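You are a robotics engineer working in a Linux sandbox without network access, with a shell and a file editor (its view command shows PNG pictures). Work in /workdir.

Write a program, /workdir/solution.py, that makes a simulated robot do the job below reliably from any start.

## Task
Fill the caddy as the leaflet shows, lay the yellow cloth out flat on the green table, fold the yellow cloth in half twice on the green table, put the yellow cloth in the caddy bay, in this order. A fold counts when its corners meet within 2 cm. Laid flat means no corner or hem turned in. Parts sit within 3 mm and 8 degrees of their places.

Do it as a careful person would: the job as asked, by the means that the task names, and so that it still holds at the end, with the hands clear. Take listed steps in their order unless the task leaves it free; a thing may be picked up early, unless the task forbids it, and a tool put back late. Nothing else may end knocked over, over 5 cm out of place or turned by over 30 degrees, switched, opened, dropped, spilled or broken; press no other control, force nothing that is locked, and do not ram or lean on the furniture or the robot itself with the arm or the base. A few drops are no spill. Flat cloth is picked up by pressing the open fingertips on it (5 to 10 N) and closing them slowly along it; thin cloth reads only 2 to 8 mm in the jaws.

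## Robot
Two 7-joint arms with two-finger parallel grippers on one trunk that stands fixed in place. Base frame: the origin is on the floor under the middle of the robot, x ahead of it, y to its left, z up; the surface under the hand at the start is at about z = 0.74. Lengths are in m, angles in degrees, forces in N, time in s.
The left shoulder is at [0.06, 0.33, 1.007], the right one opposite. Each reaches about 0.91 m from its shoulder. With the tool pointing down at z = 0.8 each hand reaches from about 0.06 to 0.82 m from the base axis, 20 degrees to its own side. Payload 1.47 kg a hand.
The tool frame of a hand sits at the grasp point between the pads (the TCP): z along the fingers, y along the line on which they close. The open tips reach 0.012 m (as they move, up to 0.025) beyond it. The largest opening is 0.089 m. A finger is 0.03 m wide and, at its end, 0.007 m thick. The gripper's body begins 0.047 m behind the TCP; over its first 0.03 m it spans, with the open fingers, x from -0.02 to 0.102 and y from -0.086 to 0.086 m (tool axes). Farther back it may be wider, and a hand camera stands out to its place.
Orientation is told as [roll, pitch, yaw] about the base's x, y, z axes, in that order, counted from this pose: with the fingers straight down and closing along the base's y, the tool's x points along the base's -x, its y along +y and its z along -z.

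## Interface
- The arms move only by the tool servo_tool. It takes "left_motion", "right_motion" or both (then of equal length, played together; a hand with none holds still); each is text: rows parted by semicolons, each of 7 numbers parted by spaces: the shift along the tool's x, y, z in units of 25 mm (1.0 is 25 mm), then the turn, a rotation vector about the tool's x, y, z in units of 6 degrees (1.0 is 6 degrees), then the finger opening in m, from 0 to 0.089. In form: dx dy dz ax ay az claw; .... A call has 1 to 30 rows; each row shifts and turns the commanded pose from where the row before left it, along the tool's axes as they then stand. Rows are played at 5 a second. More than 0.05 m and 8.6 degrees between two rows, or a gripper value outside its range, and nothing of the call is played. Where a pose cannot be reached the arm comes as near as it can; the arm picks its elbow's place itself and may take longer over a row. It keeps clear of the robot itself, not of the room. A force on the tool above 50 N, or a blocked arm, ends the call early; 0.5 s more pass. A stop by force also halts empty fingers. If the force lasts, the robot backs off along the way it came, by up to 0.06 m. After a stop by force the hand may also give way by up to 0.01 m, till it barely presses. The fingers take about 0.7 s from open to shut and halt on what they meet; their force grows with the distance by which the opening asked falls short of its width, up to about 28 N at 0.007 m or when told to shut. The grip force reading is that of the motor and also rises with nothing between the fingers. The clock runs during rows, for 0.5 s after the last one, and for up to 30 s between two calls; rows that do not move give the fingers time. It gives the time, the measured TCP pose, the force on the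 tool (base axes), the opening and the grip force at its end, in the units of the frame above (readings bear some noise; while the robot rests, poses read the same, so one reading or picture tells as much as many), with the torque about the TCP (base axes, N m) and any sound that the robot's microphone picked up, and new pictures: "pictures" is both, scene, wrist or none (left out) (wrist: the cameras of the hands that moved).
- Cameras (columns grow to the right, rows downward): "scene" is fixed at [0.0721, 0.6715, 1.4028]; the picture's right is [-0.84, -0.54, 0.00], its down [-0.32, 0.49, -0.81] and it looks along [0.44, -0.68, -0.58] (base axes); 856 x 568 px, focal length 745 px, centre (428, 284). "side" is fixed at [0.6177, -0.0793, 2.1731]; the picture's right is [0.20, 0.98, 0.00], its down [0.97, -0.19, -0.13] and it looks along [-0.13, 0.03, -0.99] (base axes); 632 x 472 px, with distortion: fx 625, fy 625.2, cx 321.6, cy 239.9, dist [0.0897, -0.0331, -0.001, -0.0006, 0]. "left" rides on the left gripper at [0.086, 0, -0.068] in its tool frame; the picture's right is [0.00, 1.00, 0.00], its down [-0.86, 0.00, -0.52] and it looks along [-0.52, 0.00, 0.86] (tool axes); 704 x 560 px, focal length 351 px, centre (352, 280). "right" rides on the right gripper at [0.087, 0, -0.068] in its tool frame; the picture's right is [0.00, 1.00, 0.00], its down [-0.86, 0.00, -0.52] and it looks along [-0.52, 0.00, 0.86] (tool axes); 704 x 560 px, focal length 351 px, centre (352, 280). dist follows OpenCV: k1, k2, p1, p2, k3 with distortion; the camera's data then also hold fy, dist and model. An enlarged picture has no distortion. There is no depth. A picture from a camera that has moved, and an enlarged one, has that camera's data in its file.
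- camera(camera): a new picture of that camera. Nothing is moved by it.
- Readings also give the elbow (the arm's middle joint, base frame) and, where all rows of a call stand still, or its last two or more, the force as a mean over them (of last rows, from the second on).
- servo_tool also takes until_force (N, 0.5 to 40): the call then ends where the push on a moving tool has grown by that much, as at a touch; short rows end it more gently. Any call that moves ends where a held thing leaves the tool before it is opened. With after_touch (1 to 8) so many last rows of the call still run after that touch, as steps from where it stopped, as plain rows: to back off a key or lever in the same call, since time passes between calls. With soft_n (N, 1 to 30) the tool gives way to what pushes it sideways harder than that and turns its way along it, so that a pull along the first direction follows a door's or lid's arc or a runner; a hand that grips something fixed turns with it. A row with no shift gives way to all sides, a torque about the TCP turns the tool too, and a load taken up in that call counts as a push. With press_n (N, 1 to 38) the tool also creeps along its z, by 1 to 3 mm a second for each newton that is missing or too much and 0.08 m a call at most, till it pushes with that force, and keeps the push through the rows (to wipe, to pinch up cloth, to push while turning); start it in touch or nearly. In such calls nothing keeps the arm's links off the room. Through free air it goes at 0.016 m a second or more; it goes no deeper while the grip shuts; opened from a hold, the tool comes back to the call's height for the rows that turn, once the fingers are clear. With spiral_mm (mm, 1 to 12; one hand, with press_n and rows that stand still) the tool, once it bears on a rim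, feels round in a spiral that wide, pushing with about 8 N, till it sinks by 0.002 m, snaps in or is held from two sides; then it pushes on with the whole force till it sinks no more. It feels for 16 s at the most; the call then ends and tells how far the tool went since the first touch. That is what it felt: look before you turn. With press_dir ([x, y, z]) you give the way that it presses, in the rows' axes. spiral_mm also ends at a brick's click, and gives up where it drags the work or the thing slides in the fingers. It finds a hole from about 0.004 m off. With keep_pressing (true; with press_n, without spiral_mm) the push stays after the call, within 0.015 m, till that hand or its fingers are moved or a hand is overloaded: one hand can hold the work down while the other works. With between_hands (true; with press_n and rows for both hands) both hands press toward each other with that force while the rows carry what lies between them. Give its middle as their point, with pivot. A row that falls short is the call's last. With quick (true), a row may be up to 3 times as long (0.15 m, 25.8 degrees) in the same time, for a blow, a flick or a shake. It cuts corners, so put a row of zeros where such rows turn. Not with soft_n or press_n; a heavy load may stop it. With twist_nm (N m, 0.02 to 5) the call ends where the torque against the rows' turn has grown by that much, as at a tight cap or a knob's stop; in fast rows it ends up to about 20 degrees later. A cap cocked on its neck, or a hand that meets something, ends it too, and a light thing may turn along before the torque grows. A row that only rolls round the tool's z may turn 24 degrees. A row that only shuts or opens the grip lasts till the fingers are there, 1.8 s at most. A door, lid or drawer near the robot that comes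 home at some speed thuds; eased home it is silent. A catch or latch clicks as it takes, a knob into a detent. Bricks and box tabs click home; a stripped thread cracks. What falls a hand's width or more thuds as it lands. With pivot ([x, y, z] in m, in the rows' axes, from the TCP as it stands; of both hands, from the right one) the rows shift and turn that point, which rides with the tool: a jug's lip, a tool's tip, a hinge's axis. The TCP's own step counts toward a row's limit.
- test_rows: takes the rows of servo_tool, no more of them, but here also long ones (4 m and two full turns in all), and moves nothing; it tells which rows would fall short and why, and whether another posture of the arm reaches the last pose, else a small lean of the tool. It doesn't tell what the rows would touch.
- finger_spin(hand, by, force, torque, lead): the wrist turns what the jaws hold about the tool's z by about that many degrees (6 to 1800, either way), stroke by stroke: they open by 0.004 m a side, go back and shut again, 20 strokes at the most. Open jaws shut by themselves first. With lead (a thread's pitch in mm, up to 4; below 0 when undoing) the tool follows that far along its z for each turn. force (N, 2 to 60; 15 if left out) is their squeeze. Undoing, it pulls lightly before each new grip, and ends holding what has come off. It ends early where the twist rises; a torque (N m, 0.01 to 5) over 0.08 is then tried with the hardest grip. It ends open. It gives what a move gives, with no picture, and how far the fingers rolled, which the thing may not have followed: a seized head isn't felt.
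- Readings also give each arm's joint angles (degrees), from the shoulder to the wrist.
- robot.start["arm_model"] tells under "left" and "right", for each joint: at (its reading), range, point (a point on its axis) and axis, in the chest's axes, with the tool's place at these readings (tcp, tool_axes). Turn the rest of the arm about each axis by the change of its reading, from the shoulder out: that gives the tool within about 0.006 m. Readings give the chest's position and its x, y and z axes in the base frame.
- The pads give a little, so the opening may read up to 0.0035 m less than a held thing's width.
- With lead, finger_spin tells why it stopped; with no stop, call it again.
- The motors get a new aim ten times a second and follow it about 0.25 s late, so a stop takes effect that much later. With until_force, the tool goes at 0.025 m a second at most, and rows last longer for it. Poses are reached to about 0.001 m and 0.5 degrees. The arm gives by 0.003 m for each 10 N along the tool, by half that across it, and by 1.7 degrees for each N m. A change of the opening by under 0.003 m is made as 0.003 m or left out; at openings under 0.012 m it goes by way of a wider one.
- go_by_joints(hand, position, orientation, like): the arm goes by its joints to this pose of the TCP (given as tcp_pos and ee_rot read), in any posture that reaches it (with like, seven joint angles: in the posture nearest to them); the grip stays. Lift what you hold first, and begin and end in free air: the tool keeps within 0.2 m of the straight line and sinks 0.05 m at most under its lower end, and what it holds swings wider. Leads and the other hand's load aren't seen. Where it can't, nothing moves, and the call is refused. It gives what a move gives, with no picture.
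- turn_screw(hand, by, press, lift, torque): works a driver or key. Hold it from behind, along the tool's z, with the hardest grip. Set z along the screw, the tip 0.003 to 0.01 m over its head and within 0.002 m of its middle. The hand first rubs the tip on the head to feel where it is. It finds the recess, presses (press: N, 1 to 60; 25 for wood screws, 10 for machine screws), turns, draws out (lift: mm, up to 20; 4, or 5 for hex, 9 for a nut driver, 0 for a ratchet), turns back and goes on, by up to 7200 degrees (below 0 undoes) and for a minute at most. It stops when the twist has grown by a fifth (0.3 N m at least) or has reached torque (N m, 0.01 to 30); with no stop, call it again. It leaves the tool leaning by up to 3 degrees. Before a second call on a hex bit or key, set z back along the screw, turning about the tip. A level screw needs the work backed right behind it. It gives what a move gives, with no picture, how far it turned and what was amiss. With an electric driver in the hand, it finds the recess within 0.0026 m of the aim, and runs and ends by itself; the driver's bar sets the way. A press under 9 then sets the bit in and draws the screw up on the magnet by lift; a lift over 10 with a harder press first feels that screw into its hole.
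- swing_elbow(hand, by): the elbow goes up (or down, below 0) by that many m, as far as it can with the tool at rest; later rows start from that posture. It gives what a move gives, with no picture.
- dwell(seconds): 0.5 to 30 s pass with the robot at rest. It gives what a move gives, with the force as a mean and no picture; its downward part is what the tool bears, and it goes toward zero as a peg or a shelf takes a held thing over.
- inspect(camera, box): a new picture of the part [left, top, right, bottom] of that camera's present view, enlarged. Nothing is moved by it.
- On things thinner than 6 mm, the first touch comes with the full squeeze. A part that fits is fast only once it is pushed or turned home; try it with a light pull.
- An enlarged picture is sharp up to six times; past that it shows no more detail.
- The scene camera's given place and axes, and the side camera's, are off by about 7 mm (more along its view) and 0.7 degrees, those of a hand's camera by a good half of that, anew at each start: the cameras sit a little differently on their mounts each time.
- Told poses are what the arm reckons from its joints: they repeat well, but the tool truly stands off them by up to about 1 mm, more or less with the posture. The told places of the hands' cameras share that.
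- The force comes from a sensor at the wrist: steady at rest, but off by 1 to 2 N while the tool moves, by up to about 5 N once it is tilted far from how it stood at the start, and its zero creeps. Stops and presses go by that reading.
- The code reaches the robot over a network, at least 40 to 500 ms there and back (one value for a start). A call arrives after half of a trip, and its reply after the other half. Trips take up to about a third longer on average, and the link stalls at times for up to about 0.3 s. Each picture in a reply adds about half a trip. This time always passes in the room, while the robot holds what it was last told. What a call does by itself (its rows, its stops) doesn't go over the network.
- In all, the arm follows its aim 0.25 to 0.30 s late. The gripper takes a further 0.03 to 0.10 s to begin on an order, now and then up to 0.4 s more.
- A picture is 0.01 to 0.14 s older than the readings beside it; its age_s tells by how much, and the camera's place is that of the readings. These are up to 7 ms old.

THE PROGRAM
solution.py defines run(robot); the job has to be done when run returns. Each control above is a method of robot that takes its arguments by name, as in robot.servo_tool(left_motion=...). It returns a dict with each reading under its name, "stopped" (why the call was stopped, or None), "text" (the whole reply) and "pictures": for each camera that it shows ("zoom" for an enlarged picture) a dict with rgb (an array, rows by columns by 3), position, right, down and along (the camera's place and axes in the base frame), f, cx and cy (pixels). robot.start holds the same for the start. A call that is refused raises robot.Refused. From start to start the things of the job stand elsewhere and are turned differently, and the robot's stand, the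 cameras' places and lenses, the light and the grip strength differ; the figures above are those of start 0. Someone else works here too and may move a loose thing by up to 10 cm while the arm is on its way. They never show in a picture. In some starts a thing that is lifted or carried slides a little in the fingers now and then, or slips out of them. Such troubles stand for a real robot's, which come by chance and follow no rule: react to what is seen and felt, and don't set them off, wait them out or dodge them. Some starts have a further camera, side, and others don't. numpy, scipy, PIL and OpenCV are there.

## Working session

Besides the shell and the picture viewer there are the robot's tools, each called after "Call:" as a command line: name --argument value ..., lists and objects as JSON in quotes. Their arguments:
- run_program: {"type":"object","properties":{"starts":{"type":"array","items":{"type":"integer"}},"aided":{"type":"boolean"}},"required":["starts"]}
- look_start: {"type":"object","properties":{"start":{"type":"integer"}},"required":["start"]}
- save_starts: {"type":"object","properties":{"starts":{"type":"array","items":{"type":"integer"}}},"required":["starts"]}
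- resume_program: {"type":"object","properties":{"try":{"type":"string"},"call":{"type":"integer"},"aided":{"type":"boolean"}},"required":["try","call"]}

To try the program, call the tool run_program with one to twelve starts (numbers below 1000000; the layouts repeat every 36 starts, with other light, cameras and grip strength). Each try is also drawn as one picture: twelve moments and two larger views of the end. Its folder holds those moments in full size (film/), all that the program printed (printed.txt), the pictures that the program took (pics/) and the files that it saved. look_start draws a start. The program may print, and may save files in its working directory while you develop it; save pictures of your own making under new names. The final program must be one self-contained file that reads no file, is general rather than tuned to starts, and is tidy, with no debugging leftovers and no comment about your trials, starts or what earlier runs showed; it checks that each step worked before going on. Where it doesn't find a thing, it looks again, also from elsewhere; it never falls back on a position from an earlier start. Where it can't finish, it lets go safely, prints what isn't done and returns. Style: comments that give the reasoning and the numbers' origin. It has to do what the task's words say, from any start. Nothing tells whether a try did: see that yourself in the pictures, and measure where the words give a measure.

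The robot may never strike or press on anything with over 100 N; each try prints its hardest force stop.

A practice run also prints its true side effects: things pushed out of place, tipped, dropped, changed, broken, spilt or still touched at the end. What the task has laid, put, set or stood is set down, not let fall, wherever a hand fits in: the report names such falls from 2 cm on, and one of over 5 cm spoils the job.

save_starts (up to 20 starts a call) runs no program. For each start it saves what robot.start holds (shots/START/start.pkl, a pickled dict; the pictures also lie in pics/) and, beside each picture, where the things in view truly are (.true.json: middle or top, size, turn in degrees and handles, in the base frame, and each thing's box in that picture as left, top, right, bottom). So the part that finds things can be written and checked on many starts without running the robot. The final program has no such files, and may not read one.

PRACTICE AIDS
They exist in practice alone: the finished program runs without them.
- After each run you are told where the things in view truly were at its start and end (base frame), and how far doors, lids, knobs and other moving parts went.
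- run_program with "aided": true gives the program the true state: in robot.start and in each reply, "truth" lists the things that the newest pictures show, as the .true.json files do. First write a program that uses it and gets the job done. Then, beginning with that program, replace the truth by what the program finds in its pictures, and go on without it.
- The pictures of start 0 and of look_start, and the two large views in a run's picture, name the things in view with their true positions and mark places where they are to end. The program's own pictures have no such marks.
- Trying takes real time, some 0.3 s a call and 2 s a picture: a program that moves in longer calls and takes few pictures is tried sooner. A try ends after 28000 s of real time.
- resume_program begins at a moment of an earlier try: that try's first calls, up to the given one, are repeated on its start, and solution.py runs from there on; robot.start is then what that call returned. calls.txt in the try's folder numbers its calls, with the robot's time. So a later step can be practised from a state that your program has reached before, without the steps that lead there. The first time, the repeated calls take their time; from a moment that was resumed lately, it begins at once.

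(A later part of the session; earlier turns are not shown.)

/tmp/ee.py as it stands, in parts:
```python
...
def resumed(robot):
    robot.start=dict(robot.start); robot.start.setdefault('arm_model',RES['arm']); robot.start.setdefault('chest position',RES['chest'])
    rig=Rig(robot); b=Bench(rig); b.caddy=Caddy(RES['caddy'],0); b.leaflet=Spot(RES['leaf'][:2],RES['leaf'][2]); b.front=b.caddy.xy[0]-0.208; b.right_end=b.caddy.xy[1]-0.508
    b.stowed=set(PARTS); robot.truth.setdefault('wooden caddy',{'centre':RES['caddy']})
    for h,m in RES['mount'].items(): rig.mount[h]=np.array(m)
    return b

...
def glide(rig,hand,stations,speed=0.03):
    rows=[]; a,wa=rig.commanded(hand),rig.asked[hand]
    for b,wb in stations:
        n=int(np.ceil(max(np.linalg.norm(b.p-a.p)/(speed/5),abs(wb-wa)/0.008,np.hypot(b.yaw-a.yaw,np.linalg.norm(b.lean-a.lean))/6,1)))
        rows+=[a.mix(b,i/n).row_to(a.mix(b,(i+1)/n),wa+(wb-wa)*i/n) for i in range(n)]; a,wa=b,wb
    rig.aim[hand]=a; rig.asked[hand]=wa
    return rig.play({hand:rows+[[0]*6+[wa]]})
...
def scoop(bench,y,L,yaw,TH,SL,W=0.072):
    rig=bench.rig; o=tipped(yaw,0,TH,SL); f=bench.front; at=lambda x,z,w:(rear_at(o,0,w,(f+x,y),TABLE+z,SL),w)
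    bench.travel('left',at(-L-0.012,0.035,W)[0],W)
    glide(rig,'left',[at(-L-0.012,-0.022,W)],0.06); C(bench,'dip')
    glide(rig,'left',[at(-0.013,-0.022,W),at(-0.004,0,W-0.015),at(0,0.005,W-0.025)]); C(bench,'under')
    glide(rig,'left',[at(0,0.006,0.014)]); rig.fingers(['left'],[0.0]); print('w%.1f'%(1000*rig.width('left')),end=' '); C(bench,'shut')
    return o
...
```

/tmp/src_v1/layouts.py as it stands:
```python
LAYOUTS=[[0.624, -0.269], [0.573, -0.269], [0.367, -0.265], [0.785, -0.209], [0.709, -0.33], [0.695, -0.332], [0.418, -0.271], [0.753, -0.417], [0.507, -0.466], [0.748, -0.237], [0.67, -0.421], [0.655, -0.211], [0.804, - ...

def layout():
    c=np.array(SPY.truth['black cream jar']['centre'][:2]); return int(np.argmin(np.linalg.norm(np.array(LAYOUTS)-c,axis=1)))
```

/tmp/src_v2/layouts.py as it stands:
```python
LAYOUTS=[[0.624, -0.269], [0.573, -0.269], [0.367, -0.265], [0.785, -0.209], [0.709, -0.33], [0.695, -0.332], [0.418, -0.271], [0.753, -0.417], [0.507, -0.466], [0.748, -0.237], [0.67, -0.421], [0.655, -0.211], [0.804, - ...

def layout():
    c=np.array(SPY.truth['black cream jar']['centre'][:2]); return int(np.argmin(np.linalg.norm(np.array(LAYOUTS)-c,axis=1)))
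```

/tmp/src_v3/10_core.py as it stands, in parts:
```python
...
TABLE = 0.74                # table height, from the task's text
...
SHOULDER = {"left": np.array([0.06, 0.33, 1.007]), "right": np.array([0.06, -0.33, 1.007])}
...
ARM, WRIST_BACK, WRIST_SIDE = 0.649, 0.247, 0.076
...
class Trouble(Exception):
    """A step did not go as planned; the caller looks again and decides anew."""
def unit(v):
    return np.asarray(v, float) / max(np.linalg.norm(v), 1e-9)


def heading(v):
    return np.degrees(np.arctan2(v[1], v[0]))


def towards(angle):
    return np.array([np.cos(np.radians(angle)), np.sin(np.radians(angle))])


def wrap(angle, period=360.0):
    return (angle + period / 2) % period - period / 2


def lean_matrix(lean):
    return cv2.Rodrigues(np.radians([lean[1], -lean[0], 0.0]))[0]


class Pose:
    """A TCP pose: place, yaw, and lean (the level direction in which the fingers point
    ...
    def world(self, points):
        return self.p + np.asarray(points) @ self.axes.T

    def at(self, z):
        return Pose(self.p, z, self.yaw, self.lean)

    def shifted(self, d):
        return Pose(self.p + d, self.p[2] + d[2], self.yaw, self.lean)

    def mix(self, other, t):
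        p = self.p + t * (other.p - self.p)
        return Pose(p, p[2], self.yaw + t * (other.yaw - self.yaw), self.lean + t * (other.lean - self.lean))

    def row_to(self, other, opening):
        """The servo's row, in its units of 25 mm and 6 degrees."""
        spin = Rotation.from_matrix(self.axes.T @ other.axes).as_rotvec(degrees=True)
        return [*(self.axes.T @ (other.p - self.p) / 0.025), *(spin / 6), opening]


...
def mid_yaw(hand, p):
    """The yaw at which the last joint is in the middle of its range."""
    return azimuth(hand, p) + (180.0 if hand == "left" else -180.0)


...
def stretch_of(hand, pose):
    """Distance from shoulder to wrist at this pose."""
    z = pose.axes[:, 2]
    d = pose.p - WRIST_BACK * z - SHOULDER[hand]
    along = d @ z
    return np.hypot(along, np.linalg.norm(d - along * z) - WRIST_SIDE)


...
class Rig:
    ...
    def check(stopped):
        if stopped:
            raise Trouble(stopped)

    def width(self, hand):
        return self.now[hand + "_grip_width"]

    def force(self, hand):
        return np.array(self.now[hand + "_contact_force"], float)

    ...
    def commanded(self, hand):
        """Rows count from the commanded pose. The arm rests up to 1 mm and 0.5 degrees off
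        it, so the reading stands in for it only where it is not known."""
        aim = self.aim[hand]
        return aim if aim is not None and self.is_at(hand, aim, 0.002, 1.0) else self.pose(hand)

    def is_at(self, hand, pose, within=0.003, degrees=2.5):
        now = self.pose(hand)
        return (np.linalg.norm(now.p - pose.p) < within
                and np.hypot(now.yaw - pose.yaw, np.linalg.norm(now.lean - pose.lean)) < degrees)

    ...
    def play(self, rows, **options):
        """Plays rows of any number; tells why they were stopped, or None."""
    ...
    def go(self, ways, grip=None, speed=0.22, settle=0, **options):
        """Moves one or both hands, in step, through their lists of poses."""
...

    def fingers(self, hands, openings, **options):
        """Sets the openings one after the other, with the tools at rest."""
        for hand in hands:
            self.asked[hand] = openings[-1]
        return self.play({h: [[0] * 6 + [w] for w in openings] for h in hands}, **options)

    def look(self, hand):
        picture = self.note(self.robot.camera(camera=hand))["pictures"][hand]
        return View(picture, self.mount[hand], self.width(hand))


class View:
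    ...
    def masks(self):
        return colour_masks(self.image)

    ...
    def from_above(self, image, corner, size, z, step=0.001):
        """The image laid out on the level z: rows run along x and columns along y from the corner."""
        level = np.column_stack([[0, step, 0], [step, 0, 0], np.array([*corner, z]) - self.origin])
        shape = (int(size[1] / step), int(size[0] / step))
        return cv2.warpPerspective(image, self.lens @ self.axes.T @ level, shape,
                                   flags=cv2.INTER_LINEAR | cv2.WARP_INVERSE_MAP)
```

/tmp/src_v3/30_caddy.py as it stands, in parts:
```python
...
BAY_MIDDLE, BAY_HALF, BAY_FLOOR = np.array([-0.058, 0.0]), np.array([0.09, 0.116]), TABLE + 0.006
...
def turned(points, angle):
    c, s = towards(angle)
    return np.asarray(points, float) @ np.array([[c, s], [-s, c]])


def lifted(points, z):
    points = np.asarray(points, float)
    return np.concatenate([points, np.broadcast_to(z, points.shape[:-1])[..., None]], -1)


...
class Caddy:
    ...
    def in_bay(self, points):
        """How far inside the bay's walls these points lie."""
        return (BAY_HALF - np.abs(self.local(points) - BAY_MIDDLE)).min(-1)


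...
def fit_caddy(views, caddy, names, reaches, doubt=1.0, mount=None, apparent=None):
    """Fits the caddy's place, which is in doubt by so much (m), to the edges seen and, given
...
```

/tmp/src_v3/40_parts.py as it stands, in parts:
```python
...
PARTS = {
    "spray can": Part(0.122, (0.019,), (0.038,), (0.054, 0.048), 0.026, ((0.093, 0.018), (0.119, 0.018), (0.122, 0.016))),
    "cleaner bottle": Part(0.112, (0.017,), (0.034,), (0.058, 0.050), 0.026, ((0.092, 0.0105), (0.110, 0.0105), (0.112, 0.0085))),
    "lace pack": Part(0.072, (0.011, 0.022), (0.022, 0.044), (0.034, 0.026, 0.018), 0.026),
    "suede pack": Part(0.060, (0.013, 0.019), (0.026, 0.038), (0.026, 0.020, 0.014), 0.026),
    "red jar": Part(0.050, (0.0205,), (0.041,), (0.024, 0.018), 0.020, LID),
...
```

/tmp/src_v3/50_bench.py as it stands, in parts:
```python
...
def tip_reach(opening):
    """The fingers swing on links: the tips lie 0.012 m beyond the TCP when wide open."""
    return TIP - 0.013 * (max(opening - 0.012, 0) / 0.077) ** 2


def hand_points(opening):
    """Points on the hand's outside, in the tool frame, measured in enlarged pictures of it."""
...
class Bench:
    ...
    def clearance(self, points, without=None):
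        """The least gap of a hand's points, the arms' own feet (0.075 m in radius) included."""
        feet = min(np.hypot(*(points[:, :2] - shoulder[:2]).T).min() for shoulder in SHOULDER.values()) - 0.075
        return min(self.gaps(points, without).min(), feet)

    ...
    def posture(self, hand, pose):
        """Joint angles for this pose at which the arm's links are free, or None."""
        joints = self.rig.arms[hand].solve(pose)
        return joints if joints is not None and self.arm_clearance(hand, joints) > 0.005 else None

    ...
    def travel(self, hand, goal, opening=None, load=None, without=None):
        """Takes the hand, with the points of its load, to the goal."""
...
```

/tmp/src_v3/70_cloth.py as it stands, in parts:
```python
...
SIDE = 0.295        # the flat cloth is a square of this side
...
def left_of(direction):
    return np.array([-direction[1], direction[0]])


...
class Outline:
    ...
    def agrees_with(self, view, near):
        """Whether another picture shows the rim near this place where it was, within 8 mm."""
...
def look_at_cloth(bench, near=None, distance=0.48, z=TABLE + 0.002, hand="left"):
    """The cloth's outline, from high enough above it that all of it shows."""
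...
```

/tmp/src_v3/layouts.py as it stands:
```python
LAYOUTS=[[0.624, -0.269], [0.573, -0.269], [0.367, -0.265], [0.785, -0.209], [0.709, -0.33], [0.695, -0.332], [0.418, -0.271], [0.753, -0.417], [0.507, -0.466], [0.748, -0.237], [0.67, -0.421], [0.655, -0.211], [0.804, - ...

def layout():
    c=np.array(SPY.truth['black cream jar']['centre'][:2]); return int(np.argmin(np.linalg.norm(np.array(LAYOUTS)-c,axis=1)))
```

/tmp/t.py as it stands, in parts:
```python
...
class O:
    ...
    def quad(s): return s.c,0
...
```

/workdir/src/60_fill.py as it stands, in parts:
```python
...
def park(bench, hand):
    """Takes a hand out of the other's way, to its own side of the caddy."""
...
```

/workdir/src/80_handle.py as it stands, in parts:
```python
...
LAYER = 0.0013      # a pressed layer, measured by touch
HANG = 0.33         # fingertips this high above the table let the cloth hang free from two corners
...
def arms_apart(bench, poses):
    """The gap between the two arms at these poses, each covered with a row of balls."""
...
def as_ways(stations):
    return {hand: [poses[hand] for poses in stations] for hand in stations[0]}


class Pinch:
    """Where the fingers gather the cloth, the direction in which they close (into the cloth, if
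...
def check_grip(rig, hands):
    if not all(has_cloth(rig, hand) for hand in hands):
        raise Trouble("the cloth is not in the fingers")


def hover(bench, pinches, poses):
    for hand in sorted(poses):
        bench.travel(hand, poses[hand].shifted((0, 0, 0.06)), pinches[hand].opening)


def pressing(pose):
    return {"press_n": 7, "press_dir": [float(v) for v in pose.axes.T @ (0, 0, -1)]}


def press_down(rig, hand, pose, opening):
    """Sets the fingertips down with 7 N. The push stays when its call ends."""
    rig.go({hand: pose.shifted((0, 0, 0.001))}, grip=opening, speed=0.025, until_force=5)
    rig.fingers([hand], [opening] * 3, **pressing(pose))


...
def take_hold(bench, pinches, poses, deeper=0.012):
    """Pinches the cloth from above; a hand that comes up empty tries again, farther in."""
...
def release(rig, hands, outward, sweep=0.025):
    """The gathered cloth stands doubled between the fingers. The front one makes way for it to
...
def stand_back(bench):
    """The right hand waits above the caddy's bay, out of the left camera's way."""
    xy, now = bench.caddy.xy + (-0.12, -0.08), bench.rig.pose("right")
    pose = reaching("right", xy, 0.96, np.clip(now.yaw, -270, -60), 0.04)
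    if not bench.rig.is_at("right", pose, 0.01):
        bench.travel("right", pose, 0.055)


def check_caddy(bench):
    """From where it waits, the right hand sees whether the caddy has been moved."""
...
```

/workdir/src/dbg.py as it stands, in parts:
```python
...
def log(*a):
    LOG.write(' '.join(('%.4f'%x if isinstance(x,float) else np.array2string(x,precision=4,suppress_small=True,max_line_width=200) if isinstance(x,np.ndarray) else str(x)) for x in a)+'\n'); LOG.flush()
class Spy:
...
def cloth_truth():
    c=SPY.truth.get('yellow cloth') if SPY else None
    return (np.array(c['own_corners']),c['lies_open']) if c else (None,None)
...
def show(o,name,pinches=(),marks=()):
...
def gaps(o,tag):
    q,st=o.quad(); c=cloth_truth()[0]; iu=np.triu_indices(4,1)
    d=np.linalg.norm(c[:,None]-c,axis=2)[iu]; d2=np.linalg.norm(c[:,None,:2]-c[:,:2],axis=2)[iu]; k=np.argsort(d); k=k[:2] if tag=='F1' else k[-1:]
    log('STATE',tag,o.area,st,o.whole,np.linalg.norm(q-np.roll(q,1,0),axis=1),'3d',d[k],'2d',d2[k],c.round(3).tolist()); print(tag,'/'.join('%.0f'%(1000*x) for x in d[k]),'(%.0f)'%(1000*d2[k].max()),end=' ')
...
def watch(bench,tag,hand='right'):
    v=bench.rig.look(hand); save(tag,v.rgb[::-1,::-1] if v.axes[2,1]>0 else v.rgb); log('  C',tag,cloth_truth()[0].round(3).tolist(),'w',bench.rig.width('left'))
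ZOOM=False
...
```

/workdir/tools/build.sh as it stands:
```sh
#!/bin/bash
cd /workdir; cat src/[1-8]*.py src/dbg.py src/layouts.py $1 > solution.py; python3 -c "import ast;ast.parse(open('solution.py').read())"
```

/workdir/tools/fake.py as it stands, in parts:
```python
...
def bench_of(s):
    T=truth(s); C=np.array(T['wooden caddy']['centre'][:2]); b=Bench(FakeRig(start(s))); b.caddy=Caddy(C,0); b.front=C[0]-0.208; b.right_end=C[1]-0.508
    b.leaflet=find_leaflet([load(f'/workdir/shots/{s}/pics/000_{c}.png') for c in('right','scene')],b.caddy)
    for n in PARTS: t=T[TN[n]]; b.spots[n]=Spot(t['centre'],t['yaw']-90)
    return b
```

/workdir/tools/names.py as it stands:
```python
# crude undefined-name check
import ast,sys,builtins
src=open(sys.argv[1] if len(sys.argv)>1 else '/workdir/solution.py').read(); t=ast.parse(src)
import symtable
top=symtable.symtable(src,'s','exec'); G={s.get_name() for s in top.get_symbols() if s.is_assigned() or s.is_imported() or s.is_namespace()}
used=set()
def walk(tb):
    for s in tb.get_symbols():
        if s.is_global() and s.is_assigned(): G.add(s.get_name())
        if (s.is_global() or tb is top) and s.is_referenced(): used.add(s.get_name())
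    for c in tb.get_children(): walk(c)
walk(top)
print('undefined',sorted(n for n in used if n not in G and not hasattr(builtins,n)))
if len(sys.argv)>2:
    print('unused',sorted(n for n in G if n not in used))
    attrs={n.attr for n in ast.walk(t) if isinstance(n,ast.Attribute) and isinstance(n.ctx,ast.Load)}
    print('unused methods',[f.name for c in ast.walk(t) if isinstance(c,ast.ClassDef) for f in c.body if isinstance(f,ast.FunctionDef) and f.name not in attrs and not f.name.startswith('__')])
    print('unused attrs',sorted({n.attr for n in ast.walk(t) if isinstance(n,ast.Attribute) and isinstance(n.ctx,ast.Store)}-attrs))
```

```bash
cd /workdir && cp src/85_fold.py /tmp/85_old.py && cat > src/85_fold.py <<'E'


# ---------------------------------------------------------------- folding it and putting it away

OVERHANG = 0.024    # enough to grip, and short enough to stand out over the edge without drooping much
TABLE_LENGTH = 1.288


def corners_from(outline, direction):
    """The outline's four corners, anticlockwise; the first two end the side that faces this way."""
    corners = outline.quad()[0]
    return np.roll(corners, -np.argmax((corners + np.roll(corners, -1, 0)) @ direction), 0)


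def plan_first_fold(bench, outline):
    """Both hands take the cloth up along its middle line, so that the halves hang side by side
    with their corners together, and lay it down with that line leading. Gives the pinches,
    the poses for them, and the way."""
    near_left, near_right, far_right, far_left = corners_from(outline, towards(180))
    right, left = (near_right + far_right) / 2, (near_left + far_left) / 2
    along = unit(left - right)
    pinches = {"right": Pinch(right + 0.02 * along, left_of(along), 0.036), "left": Pinch(left - 0.02 * along, left_of(along), 0.036)}
    poses = {"right": pinches["right"].pose(bench, "right", -90), "left": pinches["left"].pose(bench, "left", 270)}
    # A half hangs 0.13 m below the fingertips. The last 0.08 m drag it, which unrolls a corner
    # that came down the wrong way. The strip is to end abreast of the caddy's bay.
    end = np.array([bench.front + 0.085, max((left[1] + right[1]) / 2, bench.caddy.xy[1] + 0.335)])
    course = ((0.21, 0.15), (0.195, 0.125), (0.12, 0.06), (0.07, 0.022), (0, 0.006))
    half, turn = np.linalg.norm(pinches["left"].xy - pinches["right"].xy) / 2, wrap(90 - heading(along))
    way = [{hand: holding(bench, hand, pinches[hand].xy, 0.14, pose.yaw, pose.lean) for hand, pose in poses.items()}]
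    way += [{hand: holding(bench, hand, end + (back, side * half), height, poses[hand].yaw + turn)
             for hand, side in (("right", -1), ("left", 1))} for back, height in course]
    if min(arms_apart(bench, station) for station in [poses] + way) < 0.01:
        raise Trouble("the arms would meet")
    return pinches, poses, way


def can_fold(bench, outline):
    try:
        return bool(plan_first_fold(bench, outline))
    except Trouble:
        return False


def check_place(outline, view, near):
    if not outline.agrees_with(view, near):
        raise Trouble("the cloth is not where it was")


def first_fold(bench, outline):
    """Makes the first fold; gives the middle of the strip, whose open side is the far one."""
    rig, (pinches, poses, way) = bench.rig, plan_first_fold(bench, outline)
    show(outline,'carry',pinches.values()) #D
    hover(bench, pinches, poses)
    check_place(outline, rig.look("left"), pinches["left"].xy)
    take_hold(bench, pinches, poses, 0.002)
    for part in (way[:2], way[2:]):
        rig.check(rig.go(as_ways(part), speed=0.1, settle=1))
        check_grip(rig, pinches)
    release(rig, list(pinches), towards(180))
    return (way[-1]["left"].p + way[-1]["right"].p)[:2] / 2 + (0.05, 0)


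def tipped(xy, height, tilt, slant, opening=0.0, facing=0.0):
    """The left hand with its near fingertip so high above this place. The jaws close in the
    upright plane that faces this way; the fingers point ahead by the tilt and to the left by the slant."""
    ahead, (cos, sin) = towards(facing), towards(tilt)
    fingers = towards(slant) @ np.array([lifted(sin * ahead, -cos), lifted(left_of(ahead), 0)])
    lean = unit(fingers[:2]) * np.degrees(np.arccos(-fingers[2]))
    pose = Pose((0, 0), 0, 270 + heading(lean_matrix(lean).T @ lifted(cos * ahead, sin)), lean)
    tip = pose.world((0, -opening / 2, tip_reach(opening)))
    return pose.shifted(lifted(xy, TABLE + height + 0.015 * abs(pose.axes[2, 0])) - tip)


def ease(bench, pose, opening):
    """By how many degrees the left arm stays clear of a folded elbow and of a straight wrist at
    this pose; below 0 where it can't stand so."""
    joints = bench.posture("left", pose)
    if joints is None or bench.clearance(pose.world(hand_points(opening))) < 0.004:
        return -1
    # The hand's back has to stay 0.17 m from the axis of its own arm's foot.
    back = np.linalg.norm((pose.world((0, 0, -0.22)) - SHOULDER["left"])[:2])
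    return min(166 - joints[3], 88 - abs(joints[4]), joints[5] - 15, 300 * (back - 0.17))


class Scoop:
    """Several layers can't be pinched off the table without shifting them. So the folded cloth is
    slid part way over the table's front edge and taken by its faces: the near finger comes up
    from below and bends it up against the far one. With the jaws so wide open and tilted, the
    far finger stays 14 mm above the table while the near one is 22 mm below it."""

    OPENING, TILT, DIP = 0.072, 30, 0.022

    def __init__(self, bench):
        """The edge lies so near the shoulder that the arm needs a place far to the left, and a slant."""
        def merit(option):
            y, slant = option
            poses = [tipped((bench.front - 0.04, y), height, self.TILT, slant, self.OPENING) for height in (0.035, -self.DIP)]
            return min(10, *(ease(bench, pose, self.OPENING) for pose in poses)) - 0.3 * abs(slant + 15) - y

        self.left_end = bench.right_end + TABLE_LENGTH
        self.y, self.slant = max(product(np.arange(self.left_end - 0.085, bench.caddy.xy[1] + 0.3, -0.02), (-15, -20, -25, -30)), key=merit)
        self.bench, self.edge = bench, bench.front

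    def find_edge(self, outline):
        """Takes the table's edge from the picture that shows the overhang, so that its errors cancel."""
        corner = (self.bench.front - 0.03, outline.middle[1] - 0.15)
        green = outline.view.from_above(outline.view.masks["table"].astype(np.float32), corner, (0.06, 0.3), TABLE)
        plain = (green[:15].max(0) < 0.5) & (green[-15:].min(0) > 0.5)
        if plain.sum() > 20:
            self.edge = corner[0] + 0.001 * (len(green) - 0.5 - np.median(green[:, plain].sum(0)))
        log('   EDGE',self.edge-self.bench.front,plain.sum()) #D

    def slide(self, outline):
        """Slides the cloth as a whole under both fingertips, till what was its left side overhangs
        the edge. Gives its outline there."""
        bench, rig, side = self.bench, self.bench.rig, towards(90)
        park(bench, "right")
        for _ in range(4):
            a, b, c, d = corners_from(outline, side)
            middle, inward = (a + b + c + d) / 4, (c + d - a - b) / 2
            goal, turn = np.array([self.edge - OVERHANG + np.linalg.norm(inward) / 2, self.y]), -heading(inward)
            log('   SLIDE',middle-goal,turn) #D
            if abs(turn) < 4 and np.all(np.abs(middle - goal) < (0.005, 0.015)):
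                return outline
            pinch = Pinch(middle, inward, 0.08)
            pose = pinch.pose(bench, "left", 225 - turn / 2)
            hover(bench, {"left": pinch}, {"left": pose})
            check_place(outline, rig.look("left"), (a + d) / 2)
            rig.check(rig.go({"left": pose.shifted((0, 0, 0.02))}))
            press_down(rig, "left", pose, pinch.opening)
            # It is turned where all of it stays on the table.
            radius = np.linalg.norm(a - middle) + 0.005
            stops = [(self.edge + radius, min(self.y, self.left_end - radius))] * (abs(turn) > 20) + [goal]
            way = [Pose(xy, rig.pose("left").p[2], pose.yaw + turn) for xy in stops]
            rig.check(rig.go({"left": way}, speed=0.06, settle=1, **{**pressing(pose), "press_n": 5}))
            rig.go({"left": rig.pose("left").shifted((0, 0, 0.05))})
            outline, side = look_at_cloth(bench, goal, 0.22 + 1.2 * radius, TABLE + 0.003), towards(180)
            show(outline,'over') #D
            self.find_edge(outline)
        raise Trouble("the cloth did not slide to the edge")

    def take(self, outline, aside, layers):
        """Takes the overhang, so far to the left of its middle; gives the place on the edge."""
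        bench, rig = self.bench, self.bench.rig
        a, b = corners_from(outline, towards(180))[:2]
        end, y = (a + b) / 2 + (-self.edge, aside)
        # The fingertip goes down 12 mm clear of the overhang, and under it. Then it rises so that
        # its pad carries the cloth's end round the edge, while the jaws narrow.
        course = ((end - 0.015, 0.035, self.OPENING), (end - 0.015, -self.DIP, self.OPENING), (-0.016, -self.DIP, self.OPENING),
                  (-0.007, 0, 0.057), (-0.003, 0.005, 0.047), (-0.003, 0.006, 0.014))
        stations = [(tipped((self.edge + x, y), height, self.TILT, self.slant, opening), opening) for x, height, opening in course]
        bench.travel("left", *stations[0])
        check_place(outline, rig.look("left"), outline.middle)
        for part in (stations[1:2], stations[2:]):
            rig.check(rig.glide("left", part))
            if not rig.is_at("left", part[-1][0], 0.004):
                raise Trouble("the hand fell short")
        rig.fingers(["left"], [0.0])
        print('w%.1f'%(1000*rig.width('left')),end=' '); watch(bench,'shut','left') #D
        if rig.width("left") < (layers - 0.4) * LAYER:
            raise Trouble("not all layers were caught")
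        return np.array([self.edge, y])

    def holding(self, xy, height, tilt, facing=0.0):
        """The pose nearest to this tilt and to the grip's slant at which the arm is at ease."""
        for more, aside in sorted(product(range(0, 46, 5), (0, 5, -5, 10, -10, -15)), key=lambda change: change[0] + 2 * abs(change[1])):
            pose = tipped(xy, height, tilt + more, self.slant + aside, 0.0, facing)
            if ease(self.bench, pose, 0.03) > 0 and stretch_of("left", pose) < ARM - 0.012:
                return pose
        raise Trouble("a place for the cloth is out of reach")

    def carry(self, way, speed=0.1, **options):
        rig = self.bench.rig
        rig.check(rig.go({"left": way}, speed=speed, settle=1, **options))
        check_grip(rig, ["left"])


def second_fold(scoop, outline):
    """Two hands don't fit side by side on the strip, but it is stiff enough to be turned over by
    one end. Gives the middle of the square, whose open corner is the far left one."""
    outline = scoop.slide(outline)
    far = corners_from(outline, towards(180))[2:].mean(0)
    # The open side is the limper one, so the hand takes it 10 mm nearer to that. The fingertips
    # hold 20 mm of it; their arch stays inside the half circle that the free cloth allows.
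    first, last, radius = scoop.take(outline, 0.01, 2), far + (-0.022, 0.01), SIDE / 2 - 0.02
    way = [scoop.holding(first + t * (last - first), max(height * radius, 0.012), tilt) for t, height, tilt in
           ((0.04, 0.25, 28), (0.15, 0.56, 22), (0.5, 0.78, 3), (0.8, 0.52, -13), (0.97, 0.16, -15), (1, 0, -15))]
    scoop.carry(way)
    watch(scoop.bench,'laid','left') #D
    release(scoop.bench.rig, ["left"], towards(0))
    return far - (SIDE / 4, 0)


def into_bay(scoop, outline):
    """Takes the square by a side with four hems, so that the corners are held together, hangs it
    into the bay next to the block and lays it down towards the front wall. Gives its middle;
    the open corner is the near left one."""
    bench, rig = scoop.bench, scoop.bench.rig
    outline = scoop.slide(outline)
    check_caddy(bench)
    park(bench, "right")
    caddy = bench.caddy
    # It hangs 0.125 m below the fingertips, and its held side falls 0.03 m beyond them.
    course = V['course']
    way = [scoop.holding(caddy.world((x, -0.015)), height, tilt, caddy.angle) for x, height, tilt in course]
    first = scoop.take(outline, V['t'], 4)
    up = [scoop.holding(first + (ahead, 0), height, tilt) for ahead, height, tilt in V['up']]
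    scoop.carry(up + way[:1], 0.12)
    log('   HANG',fit_caddy([rig.look('left')], bench.caddy, (), (0.005, 0.002), doubt=0.002)[2],[p.lean.round() for p in way]); watch(bench,'hang','left') #D
    scoop.carry(way[1:3], until_force=4); watch(bench,'half','left') #D
    scoop.carry(way[3:], until_force=4)
    watch(bench,'laid','left') #D
    rig.fingers(["left"], [0.016] * 3)
    for back, up, opening in V['out']:
        rig.go({"left": rig.commanded("left").shifted(lifted(-back * towards(caddy.angle), up))}, grip=opening, speed=0.05, settle=1)
        watch(bench,'open','left') #D
    return caddy.world(BAY_MIDDLE + (0, -0.015))


def hand_for(bench, xy):
    """The left hand if it reaches this place upright (0.69 m), or as well as the right one.
    The other hand makes room."""
    far = {hand: np.linalg.norm(xy - shoulder[:2]) for hand, shoulder in SHOULDER.items()}
    hand, other = ("left", "right") if far["left"] < max(0.69, far["right"]) else ("right", "left")
    park(bench, other)
    return hand


class OpenCorner:
    """The corner of the folded cloth that points this way, at which its own corners should meet.
    Layers look all alike, so they are told by touch."""

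    def __init__(self, bench, outline, direction):
        corners = outline.quad()[0]
        corners = np.roll(corners, -np.argmax(corners @ direction), 0)
        self.xy = corners[0]
        self.back, self.aside = sorted((unit(other - self.xy) for other in corners[[1, 3]]), key=lambda leg: abs(leg[1]))
        self.bench, self.hand = bench, hand_for(bench, self.xy)
        # In the bay the fingertips can't overhang the cloth as far.
        room = bench.caddy.in_bay(self.xy)
        self.overhang = 0.016 if room < -0.03 else min(room - 0.009, 0.016)

    def touch(self, back, aside):
        """Presses the shut fingertips (14 by 30 mm) on this place; gives their height."""
        bench, hand = self.bench, self.hand
        # Turned by 10 degrees, so that the last joint stays clear of its end.
        probe = Pinch(self.xy + back * self.back + aside * self.aside, turned(self.aside, -10 * (hand == "right")), 0.0)
        pose = probe.pose(bench, hand, mid_yaw(hand, self.xy))
        above = pose.shifted((0, 0, 0.022))
        if bench.rig.is_at(hand, above, 0.1):
            bench.rig.check(bench.rig.go({hand: [bench.rig.pose(hand).at(above.p[2] + 0.012), above.shifted((0, 0, 0.012)), above]}, grip=0.0, speed=0.12))
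        else:
            bench.travel(hand, above.shifted((0, 0, 0.012)), 0.0)
        press_down(bench.rig, hand, pose, 0.0)
        log('   TOUCH',back,aside,1000*(bench.rig.pose(hand).p[2]-pose.p[2]),float(bench.rig.force(hand)[2]),pose.lean,cloth_truth()[0].round(3).tolist()) #D
        return bench.rig.pose(hand).p[2]

    def is_full(self):
        """Whether its last 14 mm each way are as thick as the cloth is farther in."""
        lack = self.touch(0.06, 0.06) - self.touch(0.015 - self.overhang, 0.007)
        self.bench.rig.go({self.hand: self.bench.rig.pose(self.hand).shifted((0, 0, 0.035))}, speed=0.12)
        print('t%.1f'%(1000*lack),end=' ') #D
        return lack < 0.6 * LAYER


def look_at_fold(bench, near, length):
    """The outline of the folded cloth, which must be a rectangle of this length and half the
    cloth's width. Layers that lie 20 mm apart would make it 10 mm wider."""
    floor = BAY_FLOOR if bench.caddy.in_bay(near) > 0 else TABLE
    outline = look_at_cloth(bench, near, 0.24 + 0.55 * length, floor + 0.005, hand_for(bench, near - (0.05, 0)))
    corners = corners_from(outline, towards(0))
    excess = np.linalg.norm(corners - np.roll(corners, -1, 0), axis=1) - (length, SIDE / 2, length, SIDE / 2)
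    gaps(outline,'F1' if length>0.2 else 'F2' if floor==TABLE else 'BAY'); show(outline,'fold' if floor==TABLE else 'bay') #D
    outline.neat = outline.whole and outline.quad()[1] < 0.014 and np.abs(excess).max() < 0.012
    return outline
E
python3 - <<'E'
import re
p='/workdir/src/10_core.py'; s=open(p).read()
s=s.replace('''    def fingers(self, hands''','''    def glide(self, hand, stations):
        """Moves a hand and its fingers together, slowly, through these poses with their openings.
        The arm follows a row later than the fingers do, so its part comes a row earlier."""
        rows = []
        for (a, before), (b, after) in zip([(self.commanded(hand), self.asked[hand])] + stations, stations):
            count = int(np.ceil(max(np.linalg.norm(b.p - a.p) / 0.007, abs(after - before) / 0.008, 1)))
            rows += [a.mix(b, i / count).row_to(a.mix(b, (i + 1) / count), before + (after - before) * i / count) for i in range(count)]
        self.aim[hand], self.asked[hand] = stations[-1]
        return self.play({hand: rows + [[0] * 6 + [self.asked[hand]]]})

    def fingers(self, hands''')
open(p,'w').write(s)
p='/workdir/src/50_bench.py'; s=open(p).read()
s=s.replace('''        """The least gap of a hand's points, the arms' own feet (0.075 m in radius) included."""
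        feet = min(np.hypot(*(points[:, :2] - shoulder[:2]).T).min() for shoulder in SHOULDER.values()) - 0.075
        return min(self.gaps(points, without).min(), feet)''','''        """The least gap of a hand's points, also from the arms' own feet (0.075 m in radius) and
        from the plate that these stand on, which is level with the table."""
        feet = min(np.hypot(*(points[:, :2] - shoulder[:2]).T).min() for shoulder in SHOULDER.values()) - 0.075
        plate = (np.abs(points) - (0.17, 0.49, TABLE)).max(1).min()
        return min(self.gaps(points, without).min(), feet, plate)''')
open(p,'w').write(s)
p='/workdir/src/80_handle.py'; s=open(p).read()
s=s.replace('''    if not bench.rig.is_at("right", pose, 0.01):
        bench.travel("right", pose, 0.055)''','''    if not bench.rig.is_at("right", pose, 0.01):
        if bench.rig.pose("left").p[1] < xy[1] + 0.25:
            park(bench, "left")
        bench.travel("right", pose, 0.055)''')
open(p,'w').write(s)
p='/workdir/src/dbg.py'; s=open(p).read()
s=s.replace("""log('  C',tag,cloth_truth()[0].round(3).tolist(),'w',bench.rig.width('left'))""","""log('  C',tag,G(cloth_truth()[0]),cloth_truth()[0].round(3).tolist(),'w',bench.rig.width('left'))
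def G(c): iu=np.triu_indices(4,1); return '%.0f(%.0f)'%(1000*np.linalg.norm(c[:,None]-c,axis=2)[iu].max(),1000*np.linalg.norm(c[:,None,:2]-c[:,:2],axis=2)[iu].max())
V=dict(t=0.0,up=((0.03,0.08,20),(0.1,0.18,0)),course=((0.012,0.18,0),(0.012,0.125,0),(-0.02,0.105,0),(-0.06,0.07,0),(-0.088,0.035,0),(-0.098,0.014,0)),out=((0.01,0.003,0.034),(0,0.05,0.034)))""")
open(p,'w').write(s)
E
cat > /tmp/k5.py <<'E'
exec(open('/workdir/tools/fake.py').read())
V=dict(course=((0.012,0.18,0),(0.012,0.125,0),(-0.02,0.105,0),(-0.06,0.07,0),(-0.088,0.035,0),(-0.098,0.014,0)),up=((0.03,0.08,20),(0.1,0.18,0)))
seen=set()
for s in range(36):
  b=bench_of(s); b.stowed=set(PARTS); b.spots={}; f=b.front; cy=b.caddy.xy[1]
  if (round(f,3),round(cy,3)) in seen: continue
  seen.add((round(f,3),round(cy,3))); t=time.time(); k=Scoop(b); t=time.time()-t
  L=lambda way:' '.join('%d,%d'%tuple(p.lean) for p in way)
  def path(way): return min(ease(b,a.mix(c,u),0.014) for a,c in zip(way,way[1:]) for u in np.linspace(0,1,6))
  try:
    first=np.array([f,k.y]); last=first+(0.25,0); s0=tipped(first,0.006,30,k.slant)
    w1=[k.holding(first+t*(last-first),max(h*0.127,0.012),th) for t,h,th in((0.04, 0.25, 28), (0.15, 0.56, 22), (0.5, 0.78, 3), (0.8, 0.52, -13), (0.97, 0.16, -15), (1, 0, -15))]
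    w2=[k.holding(first+(a,0),h,th) for a,h,th in V['up']]+[k.holding(b.caddy.world((x,-0.015)),h,th) for x,h,th in V['course']]
    park(b,'right')
    sl=[b.posture('left',Pose((f+x,k.y),TABLE+0.02,yw)) is not None for x in(0.05,0.17,0.2) for yw in(180,270)]
    print(s,'%.3f %.2f y%.2f s%d e%d'%(f,cy,k.y,k.slant,ease(b,tipped((f-0.04,k.y),-0.022,30,k.slant,0.072),0.072)),'F2',L(w1[-1:]),'%d'%path([s0]+w1),'bay',L(w2[2::5]),'%d'%path([s0]+w2),'apart %.2f'%min(arms_apart(b,{'left':p,'right':b.rig.pose('right')}) for p in w2),all(sl),'%.1fs'%t)
  except Trouble as e: print(s,k.y,k.slant,e)
E
python3 /tmp/k5.py
```

```text
0 0.272 -0.06 y0.57 s-15 e12 F2 -14,-15 11 bay 0,-14 0,-14 6 apart 0.10 True 0.4s
1 0.222 0.09 y0.68 s-15 e30 F2 -14,-15 -1 bay 0,-14 0,-14 -1 apart 0.23 True 0.4s
2 0.322 -0.01 y0.56 s-15 e14 F2 -14,-15 14 bay 0,-14 0,-14 9 apart 0.17 True 0.4s
3 0.322 0.04 y0.55 s-15 e12 F2 -14,-15 12 bay 0,-14 0,-14 9 apart 0.21 True 0.4s
5 0.372 -0.06 y0.53 s-15 e13 F2 -14,-15 14 bay 0,-14 0,-14 14 apart 0.14 True 0.3s
6 0.322 -0.06 y0.55 s-15 e12 F2 -14,-15 12 bay 0,-14 0,-14 10 apart 0.12 True 0.4s
8 0.322 -0.11 y0.57 s-15 e14 F2 -14,-15 14 bay 0,-14 0,-14 13 apart 0.08 True 0.4s
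16 0.222 -0.01 y0.58 s-15 e11 F2 -14,-15 -1 bay 0,-14 0,-14 -1 apart 0.14 True 0.5s
18 0.372 -0.11 y0.53 s-15 e12 F2 -14,-15 13 bay 0,-14 0,-14 13 apart 0.10 True 0.3s
20 0.322 -0.16 y0.54 s-20 e12 F2 -14,-20 12 bay 0,-19 0,-19 11 apart 0.05 True 0.3s
21 0.272 -0.16 y0.54 s-25 e12 F2 -14,-25 13 bay 0,-25 0,-25 3 apart 0.05 True 0.3s
22 0.422 -0.31 y0.38 s-30 e4 F2 -13,-30 8 bay 31,-31 0,-29 0 apart 0.06 True 0.3s
25 0.372 -0.16 y0.54 s-15 e14 F2 -14,-15 14 bay 0,-14 0,-14 14 apart 0.06 True 0.3s
28 0.272 -0.01 y0.58 s-15 e13 F2 -14,-15 13 bay 0,-14 0,-14 5 apart 0.15 True 0.4s
29 0.322 -0.21 y0.49 s-30 e12 F2 -13,-30 12 bay 0,-29 0,-29 7 apart 0.07 True 0.3s
31 0.422 -0.06 y0.53 s-15 e11 F2 -4,-15 15 bay 0,-14 0,-14 15 apart 0.16 True 0.4s
32 0.422 -0.01 y0.52 s-15 e10 F2 -9,-15 14 bay 0,-14 0,-14 14 apart 0.20 True 0.4s
34 0.372 -0.01 y0.52 s-15 e12 F2 -14,-15 13 bay 0,-14 0,-14 13 apart 0.18 True 0.4s
```

```bash
cd /workdir && cat > /tmp/e.py <<'E'
def run(robot):
    global SPY
    SPY=robot=Spy(robot); bench=resumed(robot); rig=bench.rig
    o=look_at_fold(bench,np.array([bench.front+0.135,bench.caddy.xy[1]+0.335]),SIDE)
    k=Scoop(bench); o=look_at_fold(bench,second_fold(k,o),SIDE/2)
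    near=into_bay(k,o); o=look_at_fold(bench,near,SIDE/2)
    OpenCorner(bench,o,(-1,1)).is_full(); look_at_fold(bench,near,SIDE/2)
E
cat /tmp/res14.py /tmp/e.py > /tmp/ee.py; tools/build.sh /tmp/ee.py; python3 tools/names.py
```

```text
undefined ['ROUNDS']
```

Call:
resume_program --try "035_start14" --call 143 --aided true

```text
start 14: the program crashed; ended at 231 s after 9 calls; force stops 0; side effects: shine cloth is still touched; picture: runs/039_start14/film.png
truly, at the start (base frame, m): black cream jar middle [0.661, -0.271, 0.765], turned -38.0 degrees; brown cream jar middle [0.631, -0.355, 0.765], turned -106.0 degrees; red cream jar middle [0.378, -0.352, 0.765], turned 23.0 degrees; round dauber middle [0.471, -0.246, 0.775], turned -168.0 degrees; small cleaner bottle middle [0.373, -0.243, 0.796], turned -170.0 degrees; proofing spray can middle [0.726, -0.138, 0.801], turned -99.0 degrees; suede rubber pack middle [0.566, -0.211, 0.77], turned 170.0 degrees; lace pack middle [0.468, -0.309, 0.776], turned -11.0 degrees; yellow cloth middle [0.538, 0.337, 0.759], its own corners [[0.616, 0.367, 0.744], [0.564, 0.304, 0.741], [0.577, 0.262, 0.744], [0.477, 0.453, 0.741]], 21% lying open; green table top [0.67, 0.13, 0.74], turned -90.0 degrees; caddy bay top [0.472, -0.01, 0.746], turned -90.0 degrees; wooden caddy middle [0.53, -0.01, 0.758], turned -90.0 degrees
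truly, at the end (base frame, m): black cream jar middle [0.661, -0.271, 0.765], turned -38.0 degrees; brown cream jar middle [0.631, -0.355, 0.765], turned -106.0 degrees; red cream jar middle [0.378, -0.352, 0.765], turned 23.0 degrees; round dauber middle [0.471, -0.246, 0.775], turned -168.0 degrees; small cleaner bottle middle [0.373, -0.243, 0.796], turned -170.0 degrees; proofing spray can middle [0.726, -0.138, 0.801], turned -99.0 degrees; suede rubber pack middle [0.566, -0.211, 0.77], turned 170.0 degrees; lace pack middle [0.468, -0.309, 0.776], turned -11.0 degrees; yellow cloth middle [0.47, 0.33, 0.742], its own corners [[0.539, 0.481, 0.746], [0.54, 0.477, 0.741], [0.54, 0.181, 0.741], [0.542, 0.183, 0.741]], 52% lying open; green table top [0.67, 0.13, 0.74], turned -90.0 degrees; caddy bay top [0.472, -0.01, 0.746], turned -90.0 degrees; wooden caddy middle [0.53, -0.01, 0.758], turned -90.0 degrees
F1 4/6 (4) Traceback (most recent call last):
  File "<frozen runpy>", line 203, in _run_module_as_main
  File "<frozen runpy>", line 88, in _run_code
  File "solution.py", line 2226, in run
    k=Scoop(bench); o=look_at_fold(bench,second_fold(k,o),SIDE/2)
                                         ~~~~~~~~~~~^^^^^
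  File "solution.py", line 2027, in second_fold
    outline = scoop.slide(outline)
  File "solution.py", line 1979, in slide
    stops = [(self.edge + radius, min(self.y, self.left_end - radius))] * (abs(turn) > 20) + [goal]
            ~~~~~~~~~~~~~~~~~~~~~~~~~~~~~~~~~~~~~~~~~~~~~~~~~~~~~~~~~~~~^~~~~~~~~~~~~~~~~~
TypeError: can't multiply sequence by non-int of type 'numpy.bool'
```

```bash
cd /workdir && sed -i 's/\] \* (abs(turn) > 20) + \[goal\]/] * int(abs(turn) > 20) + [goal]/' src/85_fold.py && tools/build.sh /tmp/ee.py; wc solution.py src/*.py
```

```text
  2228  14652 121704 solution.py
   314   1761  14508 src/10_core.py
    50    423   2757 src/20_see.py
   160   1175   8523 src/30_caddy.py
   204   1408  11065 src/40_parts.py
   148   1154   8874 src/50_bench.py
   334   1886  16760 src/60_fill.py
   124    800   6532 src/70_cloth.py
   512   3387  27363 src/80_handle.py
   275   1966  15653 src/85_fold.py
    87    376   6367 src/dbg.py
     4     79    756 src/layouts.py
  4440  29067 240862 total
```

Call:
resume_program --try "035_start14" --call 143 --aided true

```text
start 14: the program crashed; ended at 283 s after 47 calls; force stops 0; side effects: none; picture: runs/040_start14/film.png
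truly, at the start (base frame, m): black cream jar middle [0.661, -0.271, 0.765], turned -38.0 degrees; brown cream jar middle [0.631, -0.355, 0.765], turned -106.0 degrees; red cream jar middle [0.378, -0.352, 0.765], turned 23.0 degrees; round dauber middle [0.471, -0.246, 0.775], turned -168.0 degrees; small cleaner bottle middle [0.373, -0.243, 0.796], turned -170.0 degrees; proofing spray can middle [0.726, -0.138, 0.801], turned -99.0 degrees; suede rubber pack middle [0.566, -0.211, 0.77], turned 170.0 degrees; lace pack middle [0.468, -0.309, 0.776], turned -11.0 degrees; yellow cloth middle [0.538, 0.337, 0.759], its own corners [[0.616, 0.367, 0.744], [0.564, 0.304, 0.741], [0.577, 0.262, 0.744], [0.477, 0.453, 0.741]], 21% lying open; green table top [0.67, 0.13, 0.74], turned -90.0 degrees; caddy bay top [0.472, -0.01, 0.746], turned -90.0 degrees; wooden caddy middle [0.53, -0.01, 0.758], turned -90.0 degrees
truly, at the end (base frame, m): black cream jar middle [0.661, -0.271, 0.765], turned -38.0 degrees; brown cream jar middle [0.631, -0.355, 0.765], turned -106.0 degrees; red cream jar middle [0.378, -0.352, 0.765], turned 23.0 degrees; round dauber middle [0.471, -0.246, 0.775], turned -168.0 degrees; small cleaner bottle middle [0.373, -0.243, 0.796], turned -170.0 degrees; proofing spray can middle [0.726, -0.138, 0.801], turned -99.0 degrees; suede rubber pack middle [0.566, -0.211, 0.77], turned 170.0 degrees; lace pack middle [0.468, -0.309, 0.776], turned -11.0 degrees; yellow cloth middle [0.402, 0.568, 0.731], its own corners [[0.308, 0.64, 0.669], [0.313, 0.639, 0.668], [0.542, 0.637, 0.742], [0.54, 0.64, 0.742]], 42% lying open; green table top [0.67, 0.13, 0.74], turned -90.0 degrees; caddy bay top [0.472, -0.01, 0.746], turned -90.0 degrees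; wooden caddy middle [0.53, -0.01, 0.758], turned -90.0 degrees
F1 4/6 (4) Traceback (most recent call last):
  File "<frozen runpy>", line 203, in _run_module_as_main
  File "<frozen runpy>", line 88, in _run_code
  File "solution.py", line 2226, in run
    k=Scoop(bench); o=look_at_fold(bench,second_fold(k,o),SIDE/2)
                                         ~~~~~~~~~~~^^^^^
  File "solution.py", line 2027, in second_fold
    outline = scoop.slide(outline)
  File "solution.py", line 1986, in slide
    raise Trouble("the cloth did not slide to the edge")
<run_path>.Trouble: the cloth did not slide to the edge
```

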